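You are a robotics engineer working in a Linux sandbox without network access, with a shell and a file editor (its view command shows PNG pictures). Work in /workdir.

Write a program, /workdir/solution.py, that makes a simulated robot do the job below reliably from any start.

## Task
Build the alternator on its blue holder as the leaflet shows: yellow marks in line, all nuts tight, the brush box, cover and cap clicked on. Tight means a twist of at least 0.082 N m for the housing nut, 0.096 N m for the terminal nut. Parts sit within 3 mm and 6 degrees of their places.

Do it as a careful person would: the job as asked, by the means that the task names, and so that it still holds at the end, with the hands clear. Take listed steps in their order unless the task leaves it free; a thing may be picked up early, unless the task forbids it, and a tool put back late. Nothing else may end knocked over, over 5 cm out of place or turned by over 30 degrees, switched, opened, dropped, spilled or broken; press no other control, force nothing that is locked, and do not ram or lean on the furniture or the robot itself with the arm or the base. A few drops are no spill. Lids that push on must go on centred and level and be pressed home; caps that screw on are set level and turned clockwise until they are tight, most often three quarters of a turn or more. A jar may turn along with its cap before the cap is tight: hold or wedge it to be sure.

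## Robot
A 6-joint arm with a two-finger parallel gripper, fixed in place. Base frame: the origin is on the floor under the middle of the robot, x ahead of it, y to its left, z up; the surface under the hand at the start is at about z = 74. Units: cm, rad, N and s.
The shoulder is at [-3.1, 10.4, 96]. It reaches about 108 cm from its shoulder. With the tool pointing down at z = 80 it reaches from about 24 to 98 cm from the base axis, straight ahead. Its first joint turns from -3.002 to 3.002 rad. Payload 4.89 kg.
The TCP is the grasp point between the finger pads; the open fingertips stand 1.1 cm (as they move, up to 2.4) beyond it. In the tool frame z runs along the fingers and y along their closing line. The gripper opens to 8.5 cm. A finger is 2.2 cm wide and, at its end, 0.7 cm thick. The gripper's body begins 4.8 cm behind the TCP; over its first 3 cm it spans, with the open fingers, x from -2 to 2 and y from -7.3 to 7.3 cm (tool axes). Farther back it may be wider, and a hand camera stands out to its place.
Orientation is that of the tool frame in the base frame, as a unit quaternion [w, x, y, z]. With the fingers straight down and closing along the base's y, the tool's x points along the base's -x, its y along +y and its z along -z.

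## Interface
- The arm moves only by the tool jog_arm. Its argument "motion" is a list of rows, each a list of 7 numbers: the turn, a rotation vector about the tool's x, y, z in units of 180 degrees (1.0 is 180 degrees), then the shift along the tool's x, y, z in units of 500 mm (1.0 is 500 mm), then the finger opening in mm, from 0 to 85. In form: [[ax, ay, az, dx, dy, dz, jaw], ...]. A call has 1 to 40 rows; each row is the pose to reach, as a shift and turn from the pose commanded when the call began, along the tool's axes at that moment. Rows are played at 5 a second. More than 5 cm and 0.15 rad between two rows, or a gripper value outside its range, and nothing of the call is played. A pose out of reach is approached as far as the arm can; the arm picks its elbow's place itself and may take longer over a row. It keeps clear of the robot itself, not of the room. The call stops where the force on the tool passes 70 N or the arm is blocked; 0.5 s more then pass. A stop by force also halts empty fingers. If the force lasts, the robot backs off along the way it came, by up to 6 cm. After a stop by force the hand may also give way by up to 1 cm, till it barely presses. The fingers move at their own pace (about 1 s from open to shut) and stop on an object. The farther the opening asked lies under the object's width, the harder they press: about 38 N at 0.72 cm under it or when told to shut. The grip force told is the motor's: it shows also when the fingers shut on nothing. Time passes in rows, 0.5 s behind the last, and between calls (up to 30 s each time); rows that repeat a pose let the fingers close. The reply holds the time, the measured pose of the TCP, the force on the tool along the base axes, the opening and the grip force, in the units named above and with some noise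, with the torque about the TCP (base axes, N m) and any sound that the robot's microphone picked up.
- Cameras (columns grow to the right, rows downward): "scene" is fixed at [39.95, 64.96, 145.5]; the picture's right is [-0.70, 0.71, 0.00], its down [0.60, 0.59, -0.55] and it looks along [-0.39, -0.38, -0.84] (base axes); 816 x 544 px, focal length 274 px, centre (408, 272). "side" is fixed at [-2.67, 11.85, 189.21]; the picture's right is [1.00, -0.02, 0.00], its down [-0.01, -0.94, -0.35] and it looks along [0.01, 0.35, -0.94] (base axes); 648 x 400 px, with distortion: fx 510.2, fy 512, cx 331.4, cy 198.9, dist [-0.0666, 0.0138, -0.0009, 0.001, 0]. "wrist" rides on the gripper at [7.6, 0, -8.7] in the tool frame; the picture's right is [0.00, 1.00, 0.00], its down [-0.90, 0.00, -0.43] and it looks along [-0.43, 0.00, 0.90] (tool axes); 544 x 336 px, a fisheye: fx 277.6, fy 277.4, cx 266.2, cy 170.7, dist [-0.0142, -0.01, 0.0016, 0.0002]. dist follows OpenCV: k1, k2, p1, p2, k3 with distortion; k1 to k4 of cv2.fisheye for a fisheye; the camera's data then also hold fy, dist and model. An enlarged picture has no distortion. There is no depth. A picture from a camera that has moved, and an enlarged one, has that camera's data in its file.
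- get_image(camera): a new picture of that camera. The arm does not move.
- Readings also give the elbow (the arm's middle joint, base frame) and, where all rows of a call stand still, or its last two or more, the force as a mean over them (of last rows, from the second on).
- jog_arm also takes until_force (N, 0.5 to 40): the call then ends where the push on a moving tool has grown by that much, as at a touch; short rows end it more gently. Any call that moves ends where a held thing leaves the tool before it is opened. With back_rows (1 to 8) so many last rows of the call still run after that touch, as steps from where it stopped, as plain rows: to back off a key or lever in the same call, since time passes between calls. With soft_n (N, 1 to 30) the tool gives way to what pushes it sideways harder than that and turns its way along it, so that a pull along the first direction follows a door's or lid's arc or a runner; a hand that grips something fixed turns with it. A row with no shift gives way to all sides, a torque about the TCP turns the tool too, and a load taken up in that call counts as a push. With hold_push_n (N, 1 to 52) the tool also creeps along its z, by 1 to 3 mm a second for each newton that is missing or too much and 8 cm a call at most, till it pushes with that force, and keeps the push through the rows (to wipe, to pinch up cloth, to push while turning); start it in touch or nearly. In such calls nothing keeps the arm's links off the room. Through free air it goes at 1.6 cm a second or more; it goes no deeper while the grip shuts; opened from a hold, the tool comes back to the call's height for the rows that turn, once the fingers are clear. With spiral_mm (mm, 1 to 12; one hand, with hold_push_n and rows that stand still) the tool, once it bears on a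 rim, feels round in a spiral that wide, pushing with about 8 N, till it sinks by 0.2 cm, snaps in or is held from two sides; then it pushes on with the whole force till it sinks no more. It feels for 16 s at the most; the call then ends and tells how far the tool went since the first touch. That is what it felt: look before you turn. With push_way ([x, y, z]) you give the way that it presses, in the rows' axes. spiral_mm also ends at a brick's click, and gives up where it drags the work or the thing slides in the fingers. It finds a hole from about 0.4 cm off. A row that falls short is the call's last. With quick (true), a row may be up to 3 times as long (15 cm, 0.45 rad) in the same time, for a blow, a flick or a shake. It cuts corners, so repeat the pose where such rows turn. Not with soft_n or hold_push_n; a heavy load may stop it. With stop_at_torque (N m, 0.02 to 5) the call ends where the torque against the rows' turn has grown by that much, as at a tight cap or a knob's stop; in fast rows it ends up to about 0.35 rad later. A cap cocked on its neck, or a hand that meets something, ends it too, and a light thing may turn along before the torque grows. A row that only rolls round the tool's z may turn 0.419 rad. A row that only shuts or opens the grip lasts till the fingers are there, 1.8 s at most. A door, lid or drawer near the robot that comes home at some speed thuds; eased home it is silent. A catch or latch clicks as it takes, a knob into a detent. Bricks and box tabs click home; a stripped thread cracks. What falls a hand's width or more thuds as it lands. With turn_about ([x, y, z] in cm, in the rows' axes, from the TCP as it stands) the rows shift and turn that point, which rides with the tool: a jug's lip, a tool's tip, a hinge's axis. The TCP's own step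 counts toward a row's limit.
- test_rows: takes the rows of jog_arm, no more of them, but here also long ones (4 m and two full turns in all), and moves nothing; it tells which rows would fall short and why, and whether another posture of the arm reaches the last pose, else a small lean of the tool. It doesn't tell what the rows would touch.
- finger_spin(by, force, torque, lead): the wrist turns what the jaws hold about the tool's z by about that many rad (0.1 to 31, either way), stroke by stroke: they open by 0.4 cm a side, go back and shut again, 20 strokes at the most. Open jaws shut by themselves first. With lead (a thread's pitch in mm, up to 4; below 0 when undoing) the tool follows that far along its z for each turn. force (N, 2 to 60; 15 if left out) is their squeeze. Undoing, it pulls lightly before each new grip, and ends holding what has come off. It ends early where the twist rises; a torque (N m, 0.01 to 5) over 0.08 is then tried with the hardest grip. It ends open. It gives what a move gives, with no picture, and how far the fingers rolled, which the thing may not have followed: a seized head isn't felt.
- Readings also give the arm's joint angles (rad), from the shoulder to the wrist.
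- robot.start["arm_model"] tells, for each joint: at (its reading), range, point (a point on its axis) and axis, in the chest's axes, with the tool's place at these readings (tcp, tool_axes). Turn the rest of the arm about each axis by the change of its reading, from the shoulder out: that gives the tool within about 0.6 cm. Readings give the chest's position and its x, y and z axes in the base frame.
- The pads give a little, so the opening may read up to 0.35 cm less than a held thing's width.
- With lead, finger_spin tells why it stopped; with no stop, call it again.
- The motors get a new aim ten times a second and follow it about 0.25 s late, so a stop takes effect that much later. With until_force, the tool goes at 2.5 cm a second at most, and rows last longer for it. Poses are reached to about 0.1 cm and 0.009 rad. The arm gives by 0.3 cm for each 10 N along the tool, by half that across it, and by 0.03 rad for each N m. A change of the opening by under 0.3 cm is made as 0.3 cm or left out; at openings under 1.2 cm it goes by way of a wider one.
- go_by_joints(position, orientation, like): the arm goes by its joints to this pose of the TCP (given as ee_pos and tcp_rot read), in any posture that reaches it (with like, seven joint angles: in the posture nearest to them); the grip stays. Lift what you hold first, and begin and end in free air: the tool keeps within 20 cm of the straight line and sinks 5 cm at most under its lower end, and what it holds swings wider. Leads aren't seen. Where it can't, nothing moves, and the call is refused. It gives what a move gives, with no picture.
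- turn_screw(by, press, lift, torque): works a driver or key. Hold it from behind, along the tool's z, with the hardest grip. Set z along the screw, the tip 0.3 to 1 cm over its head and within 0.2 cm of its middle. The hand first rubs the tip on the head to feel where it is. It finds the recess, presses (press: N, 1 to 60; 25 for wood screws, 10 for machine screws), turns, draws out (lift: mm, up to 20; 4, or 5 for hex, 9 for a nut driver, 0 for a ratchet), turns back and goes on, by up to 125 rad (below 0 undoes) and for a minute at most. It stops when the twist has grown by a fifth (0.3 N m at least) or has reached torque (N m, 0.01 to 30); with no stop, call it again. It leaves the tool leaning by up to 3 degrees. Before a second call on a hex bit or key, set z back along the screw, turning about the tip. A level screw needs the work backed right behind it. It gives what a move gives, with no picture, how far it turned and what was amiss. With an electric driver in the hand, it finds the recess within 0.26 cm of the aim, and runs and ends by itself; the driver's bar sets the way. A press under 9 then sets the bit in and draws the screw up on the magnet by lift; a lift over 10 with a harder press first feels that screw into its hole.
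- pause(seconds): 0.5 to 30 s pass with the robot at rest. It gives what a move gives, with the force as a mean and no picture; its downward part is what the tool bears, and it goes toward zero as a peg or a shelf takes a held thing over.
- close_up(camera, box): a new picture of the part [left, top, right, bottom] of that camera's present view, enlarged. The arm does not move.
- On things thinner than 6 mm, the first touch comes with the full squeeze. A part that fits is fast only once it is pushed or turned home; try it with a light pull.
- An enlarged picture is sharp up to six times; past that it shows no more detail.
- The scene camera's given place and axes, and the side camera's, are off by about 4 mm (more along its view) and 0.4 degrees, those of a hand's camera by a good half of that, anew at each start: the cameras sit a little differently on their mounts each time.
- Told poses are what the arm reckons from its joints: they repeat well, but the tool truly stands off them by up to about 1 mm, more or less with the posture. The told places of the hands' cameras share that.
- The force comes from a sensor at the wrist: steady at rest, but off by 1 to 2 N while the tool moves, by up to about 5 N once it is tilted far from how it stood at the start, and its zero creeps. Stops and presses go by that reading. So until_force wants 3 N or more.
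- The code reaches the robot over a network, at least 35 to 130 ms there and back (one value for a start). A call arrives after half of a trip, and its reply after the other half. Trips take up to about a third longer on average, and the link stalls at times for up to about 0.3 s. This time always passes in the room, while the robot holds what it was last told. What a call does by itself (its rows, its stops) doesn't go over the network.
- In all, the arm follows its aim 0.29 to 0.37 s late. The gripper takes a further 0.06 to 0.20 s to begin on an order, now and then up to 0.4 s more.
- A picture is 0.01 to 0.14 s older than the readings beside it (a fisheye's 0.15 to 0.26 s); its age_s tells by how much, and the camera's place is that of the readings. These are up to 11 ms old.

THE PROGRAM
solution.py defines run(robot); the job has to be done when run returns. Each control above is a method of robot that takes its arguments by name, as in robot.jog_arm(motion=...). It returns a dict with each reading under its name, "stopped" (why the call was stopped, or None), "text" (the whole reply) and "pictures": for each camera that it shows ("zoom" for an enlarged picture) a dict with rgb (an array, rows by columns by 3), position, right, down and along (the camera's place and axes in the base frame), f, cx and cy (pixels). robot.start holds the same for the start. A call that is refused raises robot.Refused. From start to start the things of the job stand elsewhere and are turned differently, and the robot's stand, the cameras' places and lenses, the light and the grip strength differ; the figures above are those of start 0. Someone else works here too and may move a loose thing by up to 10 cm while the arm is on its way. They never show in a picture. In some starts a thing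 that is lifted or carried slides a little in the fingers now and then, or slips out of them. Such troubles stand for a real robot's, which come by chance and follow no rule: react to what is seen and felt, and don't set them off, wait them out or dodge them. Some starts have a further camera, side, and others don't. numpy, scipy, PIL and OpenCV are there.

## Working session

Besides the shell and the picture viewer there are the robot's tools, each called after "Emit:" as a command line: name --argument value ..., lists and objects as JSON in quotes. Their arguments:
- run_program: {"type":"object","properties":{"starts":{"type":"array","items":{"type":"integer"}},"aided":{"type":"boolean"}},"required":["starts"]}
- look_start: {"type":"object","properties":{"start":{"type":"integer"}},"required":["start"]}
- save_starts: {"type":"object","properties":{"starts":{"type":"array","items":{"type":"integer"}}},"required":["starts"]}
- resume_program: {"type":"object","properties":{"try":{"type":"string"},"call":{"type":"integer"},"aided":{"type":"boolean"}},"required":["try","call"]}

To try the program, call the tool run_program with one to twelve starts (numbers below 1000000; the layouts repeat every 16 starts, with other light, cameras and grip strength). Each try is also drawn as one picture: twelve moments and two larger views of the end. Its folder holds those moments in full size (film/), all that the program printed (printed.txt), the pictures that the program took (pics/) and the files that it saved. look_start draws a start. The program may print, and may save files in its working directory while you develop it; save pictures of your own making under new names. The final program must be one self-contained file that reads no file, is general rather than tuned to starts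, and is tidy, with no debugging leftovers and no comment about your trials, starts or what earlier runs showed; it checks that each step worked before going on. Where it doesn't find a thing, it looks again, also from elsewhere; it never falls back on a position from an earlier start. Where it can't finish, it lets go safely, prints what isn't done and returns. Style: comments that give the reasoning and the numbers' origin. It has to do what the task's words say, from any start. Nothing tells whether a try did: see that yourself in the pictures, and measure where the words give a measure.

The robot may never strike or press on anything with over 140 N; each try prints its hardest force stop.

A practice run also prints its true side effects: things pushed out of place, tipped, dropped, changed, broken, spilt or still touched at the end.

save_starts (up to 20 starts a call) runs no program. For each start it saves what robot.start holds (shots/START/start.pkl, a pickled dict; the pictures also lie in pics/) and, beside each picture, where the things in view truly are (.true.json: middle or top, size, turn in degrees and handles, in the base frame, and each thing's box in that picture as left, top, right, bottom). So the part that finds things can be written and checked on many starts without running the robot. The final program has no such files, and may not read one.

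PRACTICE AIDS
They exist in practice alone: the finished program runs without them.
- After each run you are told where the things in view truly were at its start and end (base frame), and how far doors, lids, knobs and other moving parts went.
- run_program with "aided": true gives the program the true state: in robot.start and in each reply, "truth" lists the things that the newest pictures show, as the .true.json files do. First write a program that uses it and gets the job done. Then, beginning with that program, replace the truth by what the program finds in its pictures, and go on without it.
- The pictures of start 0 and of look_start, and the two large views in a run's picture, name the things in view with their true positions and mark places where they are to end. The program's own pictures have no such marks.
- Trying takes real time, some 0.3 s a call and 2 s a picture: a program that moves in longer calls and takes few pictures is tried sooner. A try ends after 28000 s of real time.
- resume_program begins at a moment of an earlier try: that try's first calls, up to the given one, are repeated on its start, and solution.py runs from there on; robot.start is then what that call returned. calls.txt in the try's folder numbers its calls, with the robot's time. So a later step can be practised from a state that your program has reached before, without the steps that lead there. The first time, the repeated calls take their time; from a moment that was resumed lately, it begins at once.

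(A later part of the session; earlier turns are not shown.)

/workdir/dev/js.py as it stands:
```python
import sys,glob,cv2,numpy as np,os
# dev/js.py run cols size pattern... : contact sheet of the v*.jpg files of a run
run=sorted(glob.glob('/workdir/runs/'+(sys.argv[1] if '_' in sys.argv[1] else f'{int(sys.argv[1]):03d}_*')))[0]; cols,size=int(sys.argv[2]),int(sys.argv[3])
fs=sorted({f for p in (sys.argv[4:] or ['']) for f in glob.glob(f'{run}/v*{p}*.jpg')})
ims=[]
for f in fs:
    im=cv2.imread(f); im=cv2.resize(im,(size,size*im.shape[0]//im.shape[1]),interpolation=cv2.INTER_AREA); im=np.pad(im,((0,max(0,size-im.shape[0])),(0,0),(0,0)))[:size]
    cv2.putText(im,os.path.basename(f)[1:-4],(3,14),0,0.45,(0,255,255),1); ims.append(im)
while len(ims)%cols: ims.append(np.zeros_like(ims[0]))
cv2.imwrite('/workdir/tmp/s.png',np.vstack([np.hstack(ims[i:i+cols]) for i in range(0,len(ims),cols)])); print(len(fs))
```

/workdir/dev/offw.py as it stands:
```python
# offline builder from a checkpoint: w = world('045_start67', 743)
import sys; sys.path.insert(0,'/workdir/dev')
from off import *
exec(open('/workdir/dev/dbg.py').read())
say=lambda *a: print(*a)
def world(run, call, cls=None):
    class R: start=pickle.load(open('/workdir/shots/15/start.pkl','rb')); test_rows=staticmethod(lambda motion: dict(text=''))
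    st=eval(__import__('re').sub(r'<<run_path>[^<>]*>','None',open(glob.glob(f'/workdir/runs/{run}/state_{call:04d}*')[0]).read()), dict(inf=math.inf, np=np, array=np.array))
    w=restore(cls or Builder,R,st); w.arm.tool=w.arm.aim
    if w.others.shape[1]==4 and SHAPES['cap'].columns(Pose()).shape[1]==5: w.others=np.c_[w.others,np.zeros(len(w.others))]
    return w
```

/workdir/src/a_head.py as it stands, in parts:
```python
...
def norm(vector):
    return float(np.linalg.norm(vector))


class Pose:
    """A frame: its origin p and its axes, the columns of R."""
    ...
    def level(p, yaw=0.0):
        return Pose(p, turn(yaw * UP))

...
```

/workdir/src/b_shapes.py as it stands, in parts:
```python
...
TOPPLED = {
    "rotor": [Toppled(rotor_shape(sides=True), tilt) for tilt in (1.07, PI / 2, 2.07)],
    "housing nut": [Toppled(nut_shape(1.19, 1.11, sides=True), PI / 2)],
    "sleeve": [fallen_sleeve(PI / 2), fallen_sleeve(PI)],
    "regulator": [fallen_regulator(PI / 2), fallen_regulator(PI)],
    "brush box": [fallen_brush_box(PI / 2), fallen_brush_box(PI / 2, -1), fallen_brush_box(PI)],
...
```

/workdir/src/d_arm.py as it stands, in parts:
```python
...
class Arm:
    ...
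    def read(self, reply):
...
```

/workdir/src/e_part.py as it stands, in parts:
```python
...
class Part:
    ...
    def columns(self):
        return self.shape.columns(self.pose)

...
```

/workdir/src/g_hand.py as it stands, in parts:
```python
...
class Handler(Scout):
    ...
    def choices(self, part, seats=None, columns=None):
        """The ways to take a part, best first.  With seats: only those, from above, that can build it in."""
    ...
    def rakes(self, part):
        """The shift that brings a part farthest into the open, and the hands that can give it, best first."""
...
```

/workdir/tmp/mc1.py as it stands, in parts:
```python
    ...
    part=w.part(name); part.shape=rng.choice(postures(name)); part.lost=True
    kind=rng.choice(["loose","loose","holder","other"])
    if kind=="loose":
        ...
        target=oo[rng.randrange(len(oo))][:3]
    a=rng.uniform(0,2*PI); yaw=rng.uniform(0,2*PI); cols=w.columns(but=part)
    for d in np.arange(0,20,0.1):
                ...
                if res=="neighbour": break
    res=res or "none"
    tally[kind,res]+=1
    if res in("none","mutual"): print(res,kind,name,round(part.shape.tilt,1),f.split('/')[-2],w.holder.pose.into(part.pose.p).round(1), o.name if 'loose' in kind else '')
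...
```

```bash
cd /workdir && python3 dev/js.py 047_start81 2 600 0819_perchclose 0834_perchclose; grep -n "def fallen_brush_box" -A22 src/b_shapes.py; grep -n "def brush_box_shape" -A22 src/b_shapes.py
```

```text
4
238:def fallen_brush_box(tilt, side=1):
239-    s = Shape(0.1).ring(1.14, 0.0).solid(1.14, 0, 1.9).solid(0.8, 0, 1.6, (0, -1.7))
240-    if tilt == PI:
241-        s.lines([(0.8, -0.9), (0.8, -2.557), (-0.8, -2.557), (-0.8, -0.9)], 0.0, closed=False)
242-        return Toppled(s, tilt)
243-    x = -0.8 * side
244-    s.ring(1.14, 1.9).wall(1.14, 0.2, 1.7).frame([(x, -0.85, 0), (x, -2.557, 0), (x, -2.557, 1.63), (x, -0.85, 1.63)])
245-    return Toppled(s, tilt, PI / 2 - side * (PI / 2 - 0.135))
246-
247-
248-def cover_shape():
249-    s = Shape(0.3)
250-    s.ring(5.196, 3.42).ring(5.196, 0.0).solid(5.196, 0, 3.42)
251-    s.ring(1.683, 3.42).ring(1.683, 4.4).ring(1.5, 4.63).solid(1.683, 0, 4.4)
252-    s.spacing = 0.12    # the hole and the mark are all that tell how it is turned
253-    s.ring(0.76, 3.42, TERMINAL)
254-    return s.lines([(0.46, -3.9), (-0.46, -3.9), (-0.46, -5.12), (0.46, -5.12)], 3.42)
255-
256-
257-def nut_shape(flats, height, sides=False):
258-    s = Shape(0.07, PI / 3)
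259-    corners = [flats / math.sqrt(3) * heading(a)[:2] for a in every(PI / 3, PI / 6)]
260-    s.lines(corners, height - 0.09)
229:def brush_box_shape():
230-    s = Shape(0.1)
231-    s.ring(1.14, 1.9).ring(1.14, 0.0).wall(1.14, 0.2, 1.6).solid(1.14, 0, 1.9).solid(0.85, 0, 1.6, (0, -1.7))
232-    s.lines([(0.8, -1.1), (0.8, -2.557), (-0.8, -2.557), (-0.8, -1.1)], 1.63, closed=False)
233-    for x in (-1, 1):
234-        s.lines([(x * 0.265, -1.17), (x * 0.531, -1.17), (x * 0.531, -2.35), (x * 0.265, -2.35)], 1.765)
235-    return s
236-
237-
238-def fallen_brush_box(tilt, side=1):
239-    s = Shape(0.1).ring(1.14, 0.0).solid(1.14, 0, 1.9).solid(0.8, 0, 1.6, (0, -1.7))
240-    if tilt == PI:
241-        s.lines([(0.8, -0.9), (0.8, -2.557), (-0.8, -2.557), (-0.8, -0.9)], 0.0, closed=False)
242-        return Toppled(s, tilt)
243-    x = -0.8 * side
244-    s.ring(1.14, 1.9).wall(1.14, 0.2, 1.7).frame([(x, -0.85, 0), (x, -2.557, 0), (x, -2.557, 1.63), (x, -0.85, 1.63)])
245-    return Toppled(s, tilt, PI / 2 - side * (PI / 2 - 0.135))
246-
247-
248-def cover_shape():
249-    s = Shape(0.3)
250-    s.ring(5.196, 3.42).ring(5.196, 0.0).solid(5.196, 0, 3.42)
251-    s.ring(1.683, 3.42).ring(1.683, 4.4).ring(1.5, 4.63).solid(1.683, 0, 4.4)
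```

View /workdir/tmp/s.png

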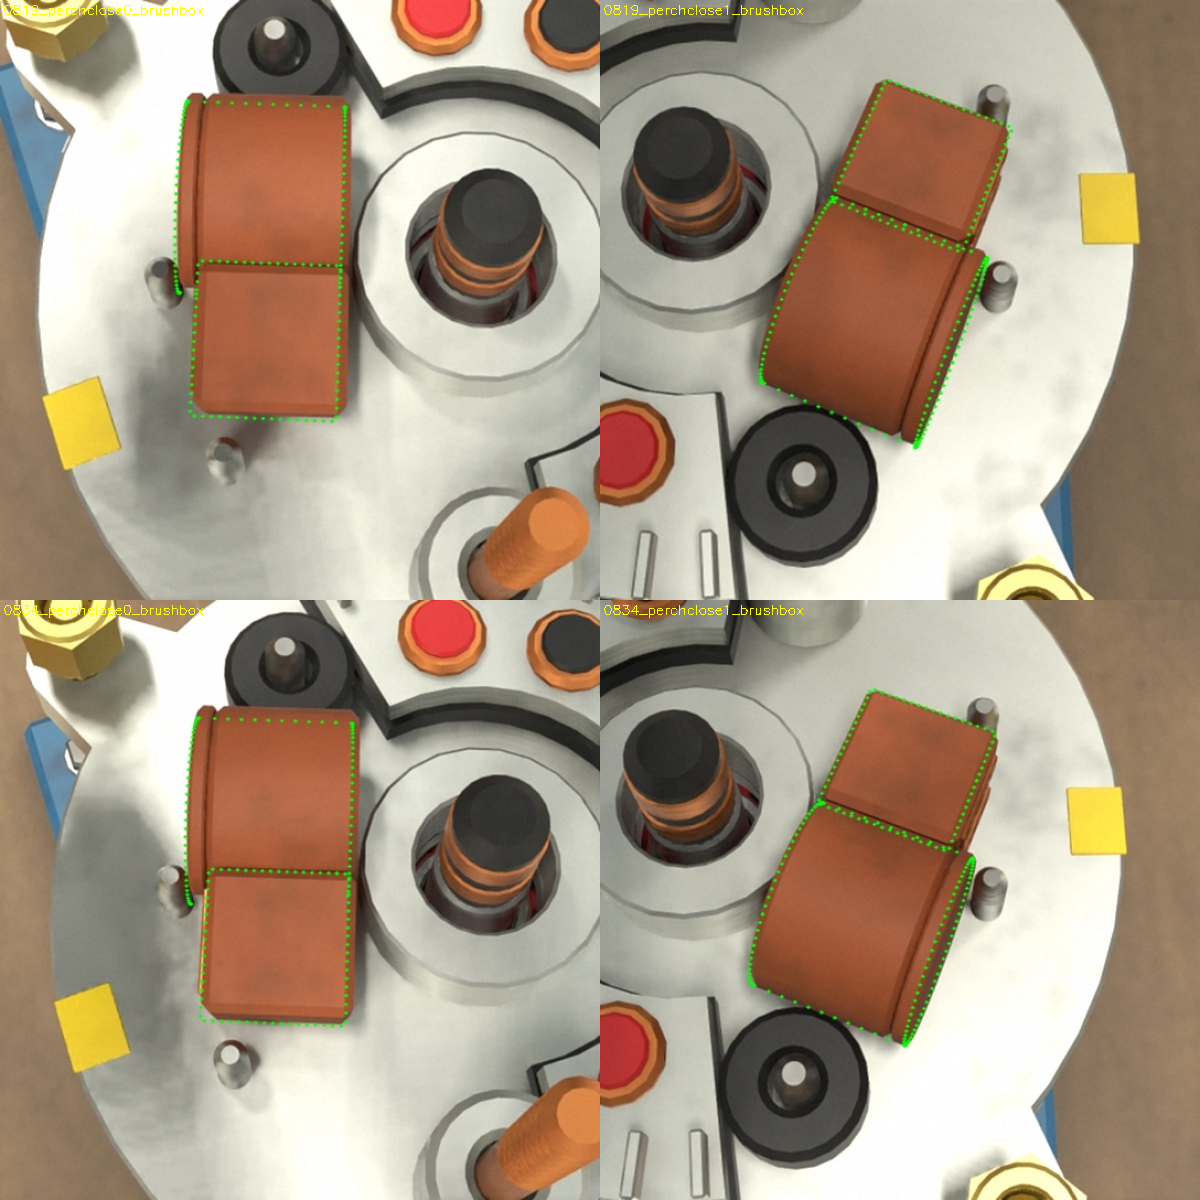

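```bash
cd /workdir && sed -n '/DROP regulator/,/DROP rectifier/p' runs/047_start81/log.txt | grep -v "levels\|stroke" | cut -c1-200 | head -60; grep -n "FAILED" runs/04[67]_*/log.txt
```

```text
[571 1031s] DROP regulator row 0 of 11 at [-17.115  -3.413   3.344]
[574 1033s] TRUE [([-18.2, 0.1, 0.9], 180)]
[580 1045s] search regulator 1.571 (array([36.229, 59.226, 74.107]), 1.4114411331608585)
[583 1054s] look regulator [36.217 58.051 74.069] -1.729 tilt 0.000 sup 0.51 
[586 1057s] look2_3.1 regulator [36.229 58.32  74.062] 1.412 tilt 0.000 sup 0.78 
[591 1063s] look regulator [36.253 58.329 74.105] 1.413 tilt 0.000 sup 0.95 
[595 1066s] look2_3.1 regulator [36.262 58.333 74.028] 1.412 tilt 0.000 sup 0.73 
[600 1076s] gripped regulator 3.28 [-0.3   1.62  0.61] [-0.03   0.018  0.035] lean 0.4
[601 1076s] grip regulator [36.297 58.37  74.046] -1.716 tilt 0.006 sup 0.98 d=[0.046 0.029 0.   ] r=[ 0.    -0.002 -0.015]
[606 1081s] hand regulator [31.57  53.058 77.074] -1.687 tilt 0.027 sup 0.99 d=[0. 0. 0.] r=[0. 0. 0.]
[608 1085s] set down regulator [31.576 53.152 74.067] -0.054
[614 1094s] look regulator [31.538 53.156 74.089] 1.461 tilt 0.000 sup 0.94 
[617 1098s] look2_3.1 regulator [31.541 53.158 74.079] 1.46 tilt 0.000 sup 0.78 
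[622 1105s] look regulator [31.533 53.086 74.088] 1.463 tilt 0.000 sup 0.97 
[626 1108s] look2_3.1 regulator [31.535 53.105 74.062] 1.463 tilt 0.000 sup 0.61 
[631 1117s] gripped regulator 3.28 [-0.04  3.54  0.77] [0.002 0.024 0.013] lean 0.8
[632 1117s] grip regulator [31.589 53.129 74.088] -1.678 tilt 0.001 sup 1.00 d=[0.04  0.05  0.003] r=[ 0.     0.001 -0.001]
[635 1123s] hand regulator [31.511 52.29  74.788] -1.677 tilt 0.030 sup 1.00 d=[0. 0. 0.] r=[0. 0. 0.]
[637 1126s] set down regulator [31.51  52.134 74.067] 0.44
[643 1136s] look regulator [31.61  51.965 74.066] -1.67 tilt 0.000 sup 0.89 
[646 1140s] look2_1.6 regulator [31.616 53.04  74.122] 1.472 tilt 0.000 sup 0.90 
[651 1148s] look regulator [31.545 52.132 74.066] -1.669 tilt 0.000 sup 0.87 
[655 1151s] look2_1.6 regulator [31.522 53.745 74.074] -1.669 tilt 0.000 sup 0.53 
[667 1177s] look regulator [30.984 53.    74.065] 1.557 tilt 0.000 sup 1.00 
[670 1180s] look2_1.6 regulator [31.074 52.999 74.054] 1.557 tilt 0.000 sup 0.89 
[675 1188s] look regulator [31.017 53.169 74.064] 1.557 tilt 0.000 sup 0.87 
[679 1191s] look2_1.6 regulator [30.982 53.201 74.044] 1.556 tilt 0.000 sup 0.51 
[684 1200s] gripped regulator 3.28 [0.47 1.98 0.59] [ 0.008 -0.017 -0.008] lean 0.8
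[685 1200s] grip regulator [30.977 53.063 74.081] 1.555 tilt 0.001 sup 1.00 d=[0.122 0.002 0.074] r=[-0.     0.     0.001]
[688 1206s] hand regulator [30.82  51.844 75.439] 3.135 tilt 0.127 sup 0.72 d=[-0.052  0.127 -0.19 ] r=[-0.001 -0.006 -0.007]
[690 1208s] set down regulator [31.004 52.061 74.067] 1.493
[695 1213s] hand regulator [27.482 48.813 76.926] -3.123 tilt 0.141 sup 0.62 d=[-0.018 -0.14   0.015] r=[ 0.    -0.     0.004]
[697 1217s] set down regulator [27.356 48.887 74.067] 1.461
[702 1224s] hand regulator [27.513 48.851 77.043] -2.32 tilt 0.139 sup 0.67 d=[0. 0. 0.] r=[0. 0. 0.]
[704 1227s] set down regulator [27.356 48.887 74.067] 1.438
[709 1236s] hand regulator [27.711 49.459 75.848] 2.37 tilt 0.140 sup 0.57 d=[0.297 0.002 1.333] r=[-0.    -0.003 -0.002]
[711 1242s] set down regulator [27.356 48.887 74.067] 0.29
[718 1252s] look regulator [27.547 48.87  74.052] 0.788 tilt 0.000 sup 0.17 
[722 1255s] look2_1.6 regulator [27.829 49.295 73.947] 0.803 tilt 0.000 sup 0.95 
[727 1263s] look regulator [27.942 49.378 74.064] 0.804 tilt 0.000 sup 0.87 
[731 1266s] look2_1.6 regulator [27.913 49.406 74.066] 0.804 tilt 0.000 sup 0.56 
[736 1276s] gripped regulator 3.28 [-0.18  0.7  -0.6 ] [0.015 0.015 0.049] lean 0.8
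[737 1276s] grip regulator [27.859 49.36  74.092] 0.802 tilt 0.002 sup 1.00 d=[0.067 0.007 0.033] r=[-0.     0.001  0.002]
[740 1282s] hand regulator [27.188 48.446 75.422] 2.378 tilt 0.115 sup 0.52 d=[ 0.101 -0.163 -0.182] r=[ 0.01   0.13  -0.015]
[742 1284s] set down regulator [27.171 48.701 74.067] 1.434
[743 1286s] FAILED regulator there is no place to set the regulator down
[748 1294s] SOUND heard: thud
[750 1295s] look rectifier [65.498 37.837 74.042] 2.837 tilt 0.000 sup 0.93 
[753 1302s] gripped rectifier 1.68 [-0.25  0.48  0.54] [0.025 0.006 0.045] lean 0.0
[754 1302s] grip rectifier [65.527 37.849 74.046] 2.832 tilt 0.001 sup 0.93 d=[-0.005 -0.031 -0.003] r=[-0.     0.001  0.005]
[757 1306s] DROP rectifier row 0 of 33 at [17.102  6.033  3.431]
runs/046_start72/log.txt:48:[259 456s] FAILED stator the stator was not found
runs/046_start73/log.txt:310:[1100 1758s] FAILED bush the bush would not go in
runs/046_start74/log.txt:168:[706 1242s] FAILED regulator the regulator was not found
runs/046_start75/log.txt:134:[545 970s] FAILED housing nut the housing nut would not go in
runs/046_start75/log.txt:312:[1338 2430s] FAILED cap the cap was not found
runs/046_start77/log.txt:302:[1024 1694s] FAILED bush the bush would not go in
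runs/046_start78/log.txt:53:[252 487s] FAILED stator the stator was not found
runs/047_start80/log.txt:148:[629 1079s] FAILED cover the cover was not found
runs/047_start81/log.txt:194:[743 1286s] FAILED regulator there is no place to set the regulator down
runs/047_start81/log.txt:263:[1121 2250s] FAILED brush box the brush box would not go in
runs/047_start82/log.txt:165:[700 1248s] FAILED rectifier the rectifier was not found
runs/047_start82/log.txt:200:[870 1578s] FAILED cover the cover was not found
runs/047_start83/log.txt:149:[620 1058s] FAILED housing nut the housing nut would not go in
runs/047_start85/log.txt:134:[525 1032s] FAILED sleeve the sleeve would not go in
```

```bash
cd /workdir && sed -n '118,149p' runs/047_start80/log.txt | grep -v "levels\|stroke" | cut -c1-200; tail -22 runs/047_start80/printed.txt | head -12; sed -n '150,166p' runs/047_start82/log.txt | cut -c1-200
```

```text
[482 816s] gripped rectifier 1.68 [0.19 0.37 0.37] [0.005 0.037 0.059] lean 0.0
[483 816s] grip rectifier [27.461 55.974 74.001] -2.596 tilt 0.000 sup 0.87 d=[0.015 0.062 0.018] r=[-0.    -0.     0.004]
[487 825s] hand rectifier [ 2.662 56.859 95.268] -0.005 tilt 0.002 sup 0.85 d=[0. 0. 0.] r=[0. 0. 0.]
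[489 826s] stud stud [ 5.903 55.427 92.507] 0.0 tilt 0.000 sup 0.93 d=[-0.005  0.016  0.   ] r=[-0.  0.  0.]
[491 834s] lowered depth -0.004 tips 13.301 F [0.  0.5 0. ] T [-0.03 -0.01  0.01] w 1.68 stopped in row 25: the force o 
[499 843s] CONFIRM rectifier [-0.004  0.053 12.049] off [-0.016 -0.055  0.018] tilt 0.005 yaw -0.002 sup [0.796 0.797 0.321 0.215]
[503 851s] look brush box [38.363 60.926 73.994] -2.505 tilt 0.000 sup 0.93 
[506 858s] gripped brush box 3.67 [0.43 0.37 0.21] [-0.011 -0.017 -0.014] lean 0.0
[507 858s] grip brush box [38.368 60.935 73.984] -2.494 tilt 0.003 sup 0.94 d=[-0.009  0.003  0.009] r=[-0.    -0.003 -0.011]
[511 866s] hand brush box [ 2.573 56.837 90.692] -0.001 tilt 0.019 sup 0.93 d=[0. 0. 0.] r=[0. 0. 0.]
[513 870s] lowered depth 1.378 tips 15.480 F [0.2 0.4 0.2] T [-0.1   0.07 -0.02] w 3.67 stopped in row 7: the force on 
[514 870s] hand brush box [ 2.46  56.846 88.454] -0.002 tilt 0.019 sup 0.90 d=[0. 0. 0.] r=[0. 0. 0.]
[515 873s] spiral depth 0.134 tips 14.220 F [-0.13 -0.73  5.18] T [-0.12  0.   -0.01] w 3.67 stopped in row 6: it sank and  
[516 874s] lowered depth 0.134 tips 14.220 F [0.1 0.7 1.3] T [-0.08  0.02 -0.01] w 3.67 stopped in row 2: the force on 
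[517 876s] SOUND heard: snap
[517 876s] pressed depth -0.018 tips 14.070 F [ 0.36 -4.85 16.88] T [-0.29  0.07  0.  ] w 3.67  snap
[526 886s] CONFIRM brush box [ 0.002  0.105 13.105] off [-0.014  0.013  0.005] tilt 0.008 yaw -0.008 sup [0.893 0.89  0.516 0.364 0.892 0.888]
[530 894s] look cover [32.426 83.056 74.03 ] 2.983 tilt 0.000 sup 0.93 
[533 901s] gripped cover 3.37 [0.09 0.55 0.5 ] [-0.046  0.014 -0.006] lean 0.0
[534 901s] grip cover [32.433 83.049 74.038] 2.981 tilt 0.001 sup 0.91 d=[ 0.01   0.002 -0.009] r=[ 0.    -0.001  0.002]
[538 906s] DROP cover row 1 of 36 at [29.922 26.382  6.038]
[541 909s] TRUE [([25.8, 30.5, 2.3], 0)]
[550 924s] perch0 cover [28.379 87.209 74.027] 2.928 tilt 0.003 sup 0.93 
[556 963s] search cover 0.0 None
[562 972s] search cover 0.0 None
[586 998s] search cover 0.0 None
[617 1021s] search cover 0.0 None
[623 1039s] perch0 cover [ 2.271 56.828 83.708] -0.018 tilt 0.061 sup 0.46 
[629 1079s] perchclose0 cover [ 2.684 56.735 83.324] -2.394 tilt 0.000 sup 0.34 
[629 1079s] FAILED cover the cover was not found
[635 1088s] look bush [20.659 64.716 74.03 ] -0.0 tilt 0.000 sup 0.98 
Trying again: dropped on purpose.
Done: drive end housing.
Done: large bearing.
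Trying again: dropped on purpose.
Done: stator.
Trying again: dropped on purpose.
Done: rotor.
Done: small bearing.
Trying again: dropped on purpose.
Done: sleeve.
Done: slip ring housing.
Trying again: dropped on purpose.
[595 1039s] look rectifier [ 33.435 -33.905  74.076] -0.053 tilt 0.000 sup 0.91 
[599 1047s] gripped rectifier 1.68 [-0.14 -0.94  0.33] [-0.004 -0.036  0.011] lean 0.0
[600 1047s] grip rectifier [ 33.462 -33.882  74.057] -0.054 tilt 0.001 sup 0.86 d=[ 0.034 -0.009  0.019] r=[ 0.    -0.001  0.001]
[606 1062s] DROP rectifier row 43 of 43 at [ 0.075  0.068 21.215]
[609 1065s] TRUE [([0.4, 1.3, 15.5], 53)]
[618 1082s] perch0 rectifier [ 61.687 -13.576  86.082] -1.461 tilt 0.541 sup 0.42 
[624 1123s] levels 0.24 0.56 0.0 [(0.22, np.float64(11.16), 0.0), (0.24, np.float64(11.48), 0.0), (0.22, np.float64(10.95), 0.0)]
[624 1123s] perchclose0 rectifier [ 62.438 -12.84   85.562] -1.904 tilt 0.000 sup 0.24 
[628 1128s] search rectifier 0.0 None
[636 1138s] search rectifier 0.0 None
[662 1163s] search rectifier 0.0 None
[688 1191s] search rectifier 0.0 None
[694 1208s] perch0 rectifier [ 60.912 -13.212  87.712] -1.224 tilt 0.605 sup 0.41 
[700 1248s] levels 0.31 0.65 0.0 [(0.23, np.float64(13.14), 0.0), (0.22, np.float64(13.41), 0.0), (0.24, np.float64(12.91), 0.0)]
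[700 1248s] perchclose0 rectifier [ 60.881 -13.201  88.211] -1.222 tilt 0.646 sup 0.26 
[700 1248s] FAILED rectifier the rectifier was not found
[707 1258s] look brush box [ 45.327 -28.901  74.074] 2.139 tilt 0.000 sup 0.92 
```

```bash
cd /workdir && python3 - <<'EOF'
s=open('tmp/mc1.py').read()
s=s.replace('''    res=res or "none"
''','''    if res in (None,"mutual") and part.shape.size<3 and w.rakes(part)[1]: res="rake"
    res=res or "none"
''').replace('w.columns(but=part)','w.columns(part)').replace('["loose","loose","holder","other"]','["loose","holder","other"]')
open('tmp/mc1.py','w').write(s)
EOF
cat > tmp/o2.py <<'EOF'
import sys; sys.path.insert(0,'/workdir/dev')
exec(open('/workdir/dev/offw.py').read())
f=glob.glob('/workdir/runs/046_start75/state_*slipring*')[0]
w=world('046_start75', int(f.split('/')[-1].split('_')[1]))
part=w.part('housing nut'); part.shape=TOPPLED['housing nut'][0]; part.pose=Pose.level([74.13,-16.62,74.11],-0.897)
print(len(w.choices(part))); way,hands=w.rakes(part); print(way,len(hands))
d=np.linalg.norm(w.others[:,:2]-part.pose.p[:2],axis=1); print(np.c_[w.others[np.argsort(d)[:8]],np.sort(d)[:8]])
EOF
python3 tmp/o2.py 2>&1 | cut -c1-200
(python3 tmp/mc1.py 1 120 > tmp/mc1_a.txt 2>&1 &) ; python3 tmp/mc1.py 2 120 2>&1 | cut -c1-200 | tail -40; tail -12 tmp/mc1_a.txt | cut -c1-200; grep -n "def obstacles" -A40 src/c_wmap.py
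```

```text
4
[-2.475 -2.475  0.   ] 28
[[ 78.352 -16.954   0.7    75.163   4.235]
 [ 78.348 -15.954   0.7    75.162   4.271]
 [ 78.355 -17.954   0.7    75.163   4.431]
 [ 78.345 -14.954   0.7    75.162   4.532]
 [ 78.359 -18.954   0.7    98.163   4.83 ]
 [ 78.341 -13.954   0.7    75.161   4.984]
 [ 79.352 -16.951   0.7    76.896   5.232]
 [ 79.348 -15.951   0.7    76.896   5.261]]
none holder housing nut 0.0 046_start76 [ 0.5 -6.3 -0. ] 
none holder housing nut 0.0 046_start75 [ 7.   2.1 -0. ] 
none other regulator 1.6 047_start86 [-22.8  19.5   0. ] 
none other terminal nut 0.0 046_start76 [-12.4   5.5  -0. ] 
none holder terminal nut 0.0 046_start76 [6.6 2.3 0. ] 
none holder small bearing 0.0 046_start77 [3. 7. 0.] 
none other cap 3.1 047_start84 [-17.4   4.4  -0. ] 
none holder terminal nut 1.6 047_start86 [-2.   6.4 -0. ] 
none holder bush 3.1 046_start77 [1.2 6.6 0. ] 
none holder regulator 3.1 047_start84 [-1.9  6.5 -0. ] 
none other terminal nut 1.6 047_start86 [-12.6  12.6   0. ] 
none holder terminal nut 0.0 047_start86 [ 6.2 -2.4 -0. ] 
none other cap 3.1 047_start86 [-12.8   4.9  -0. ] 
none holder housing nut 1.6 046_start77 [ 1.  -6.3 -0. ] 
('holder', 'direct') 16
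('holder', 'none') 9
('holder', 'rake') 11
('loose:big', 'direct') 7
('loose:big', 'neighbour') 2
('loose:small', 'direct') 13
('other', 'direct') 5
('other', 'none') 5
('other', 'rake') 12
214:    def obstacles(self, known):
215-        """Columns for all that stands outside the known circles.  Mere fringes of those are dropped."""
216-        block = self.block()
217-        rest = (self.tops > 0) * (1 - self.inside(np.vstack([known, block[:, :3] + [0, 0, 1.2]]), 1.0))
218-        rest = (rest > 0) & (cv2.dilate(cv2.erode(rest, np.ones((2, 2))), np.ones((3, 3))) > 0)
219-        feet, tops = self.grid(0.0, 1.0), self.tops.astype(float)
220-        # No wood shows above the leaflet, so its slope is added here: it leans back by 30 degrees.
221-        y = self.frame.into(feet)[..., 1]
222-        behind = self.walls & (y > 0)
223-        if behind.any():
224-            fronts = np.where(behind, y, np.inf).min(0)[behind.any(0)]
225-            slope = 1.0 + 1.73 * np.maximum(y - np.percentile(fronts, 20), 0)
226-            near = (cv2.dilate(behind.astype(np.uint8), np.ones((1, 13))) > 0) & (slope > 1)
227-            tops = np.where(behind, slope, np.where(near, np.minimum(tops, slope), tops))
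228-        return np.vstack([block, np.c_[feet[rest][:, :2], np.full(rest.sum(), 0.7), (feet[..., 2] + tops)[rest]]])
```

```bash
cd /workdir && python3 dev/final.py && cp solution.py old/final_1840.py && cp -r src old/src_1840 && grep -n "def rakes" -B12 -A45 solution.py | cut -c1-150
```

```text
2429 lines
used once: ['__matmul__']
undefined: set()
1963-                return
1964-        raise GiveUp(f"there is no place to set the {part.name} down")
1965-
1966-    def shift(self, part, seats):
1967-        """Stands a toppled part up, or brings a part from an awkward place to a free one."""
1968-        choice = self.take(part)
1969-        if not choice:
1970-            raise Stuck(f"the fingers cannot get at what seems to be the {part.name}")
1971-        here = self.arm.tool @ self.in_hand
1972-        if not (choice.tipping and self.stand(Pose.level([*here.p[:2], self.bench], here.yaw))):
1973-            self.set_down(seats)
1974-
1975:    def rakes(self, part):
1976-        """The shift that brings a part farthest into the open, and the hands that can give it, best first."""
1977-        arm, columns, own, found = self.arm, self.columns(part), part.columns(), []
1978-        walls, top = columns[columns[:, 3] > part.pose.p[2] + 0.3], own[own[:, 3] > own[:, 3].max() - 0.1]
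1979-        way = max(map(heading, every(PI / 12)), key=lambda way: sum(
1980-            (cdist(own[:, :2] + far * way[:2], walls[:, :2]) - walls[:, 2]).min() for far in (0.5, 1.5, RAKE)))
1981-        # A touch ahead of its middle may tip the part over, but leaves the hand more room.
1982-        for ahead, yaw, lean in itertools.product((0.0, 0.5), every(PI / 12), LEANS):
1983-            at = top[:, :2].mean(0) + ahead * top[:, 2].max() * way[:2]
1984-            # A leaning finger touches with its corner, 1.1 cm from its middle.
1985-            hand = (hand_pose([*at, top[:, 3].max()], yaw) @ Pose(R=turn([0, lean, 0]))
1986-                    @ Pose((1.1 * np.sign(lean), 0, -tip_reach(0))))
1987-            room = min(self.room(pose, hand_points(0.0), columns) for pose in (hand, hand.shifted(RAKE * way)))
1988-            if room > 0.1:
1989-                found.append((min(room, 0.6) - abs(lean) - ahead - 0.05 * abs(arm.roll(hand)), hand))
1990-        return RAKE * way, [hand for _, hand in sorted(found, key=lambda entry: -entry[0])]
1991-
1992-    def rake(self, part):
1993-        """Drags a small part into the open, with the shut fingers on its top.  Tells whether there was a way."""
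1994-        arm, (way, hands) = self.arm, self.rakes(part)
1995-        arm.jaw = 0.0
1996-        for hand in hands[:8]:
1997-            path = self.plan(self.drawn_back(hand.raised(1.0), 0.0), then=[hand, hand.shifted(way)])
1998-            if path:
1999-                arm.follow(path)
2000-                arm.rest()
2001-                push = max(1.0, 4.0 + arm.force[2])     # a leaning hand reads some force even in free air
2002-                if arm.feel(hand.raised(1.0), 6.0, 0.5):
2003-                    arm.feel(hand.raised(-0.5), 3.0, 0.15)
2004-                    arm.play([arm.aim] * 6 + arm.line(arm.aim, arm.aim.shifted(way), 0.3), until_force=15.0,
2005-                             hold_push_n=float(push), push_way=(-arm.aim.R[2]).tolist())
2006-                    part.pose = part.pose.shifted((arm.tool.p - hand.p) * [1, 1, 0])
2007-                self.withdraw()
2008-                return True
2009-        return False
2010-
2011-
2012-# ------------------------------------------------------------------------------------------
2013-# The job
2014-# ------------------------------------------------------------------------------------------
2015-
2016-SEATED = 0.22           # of the 3 mm that a part may be off
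2017-CLICKS = ("brush box", "cover", "cap")
2018-# Of the 0.105 rad that a part may be turned.  Past 0.04, the bush no longer fits between stud and cover.
2019-TURN_PLAY, COVER_PLAY = 0.06, 0.025
2020-PITCH = 0.125
```

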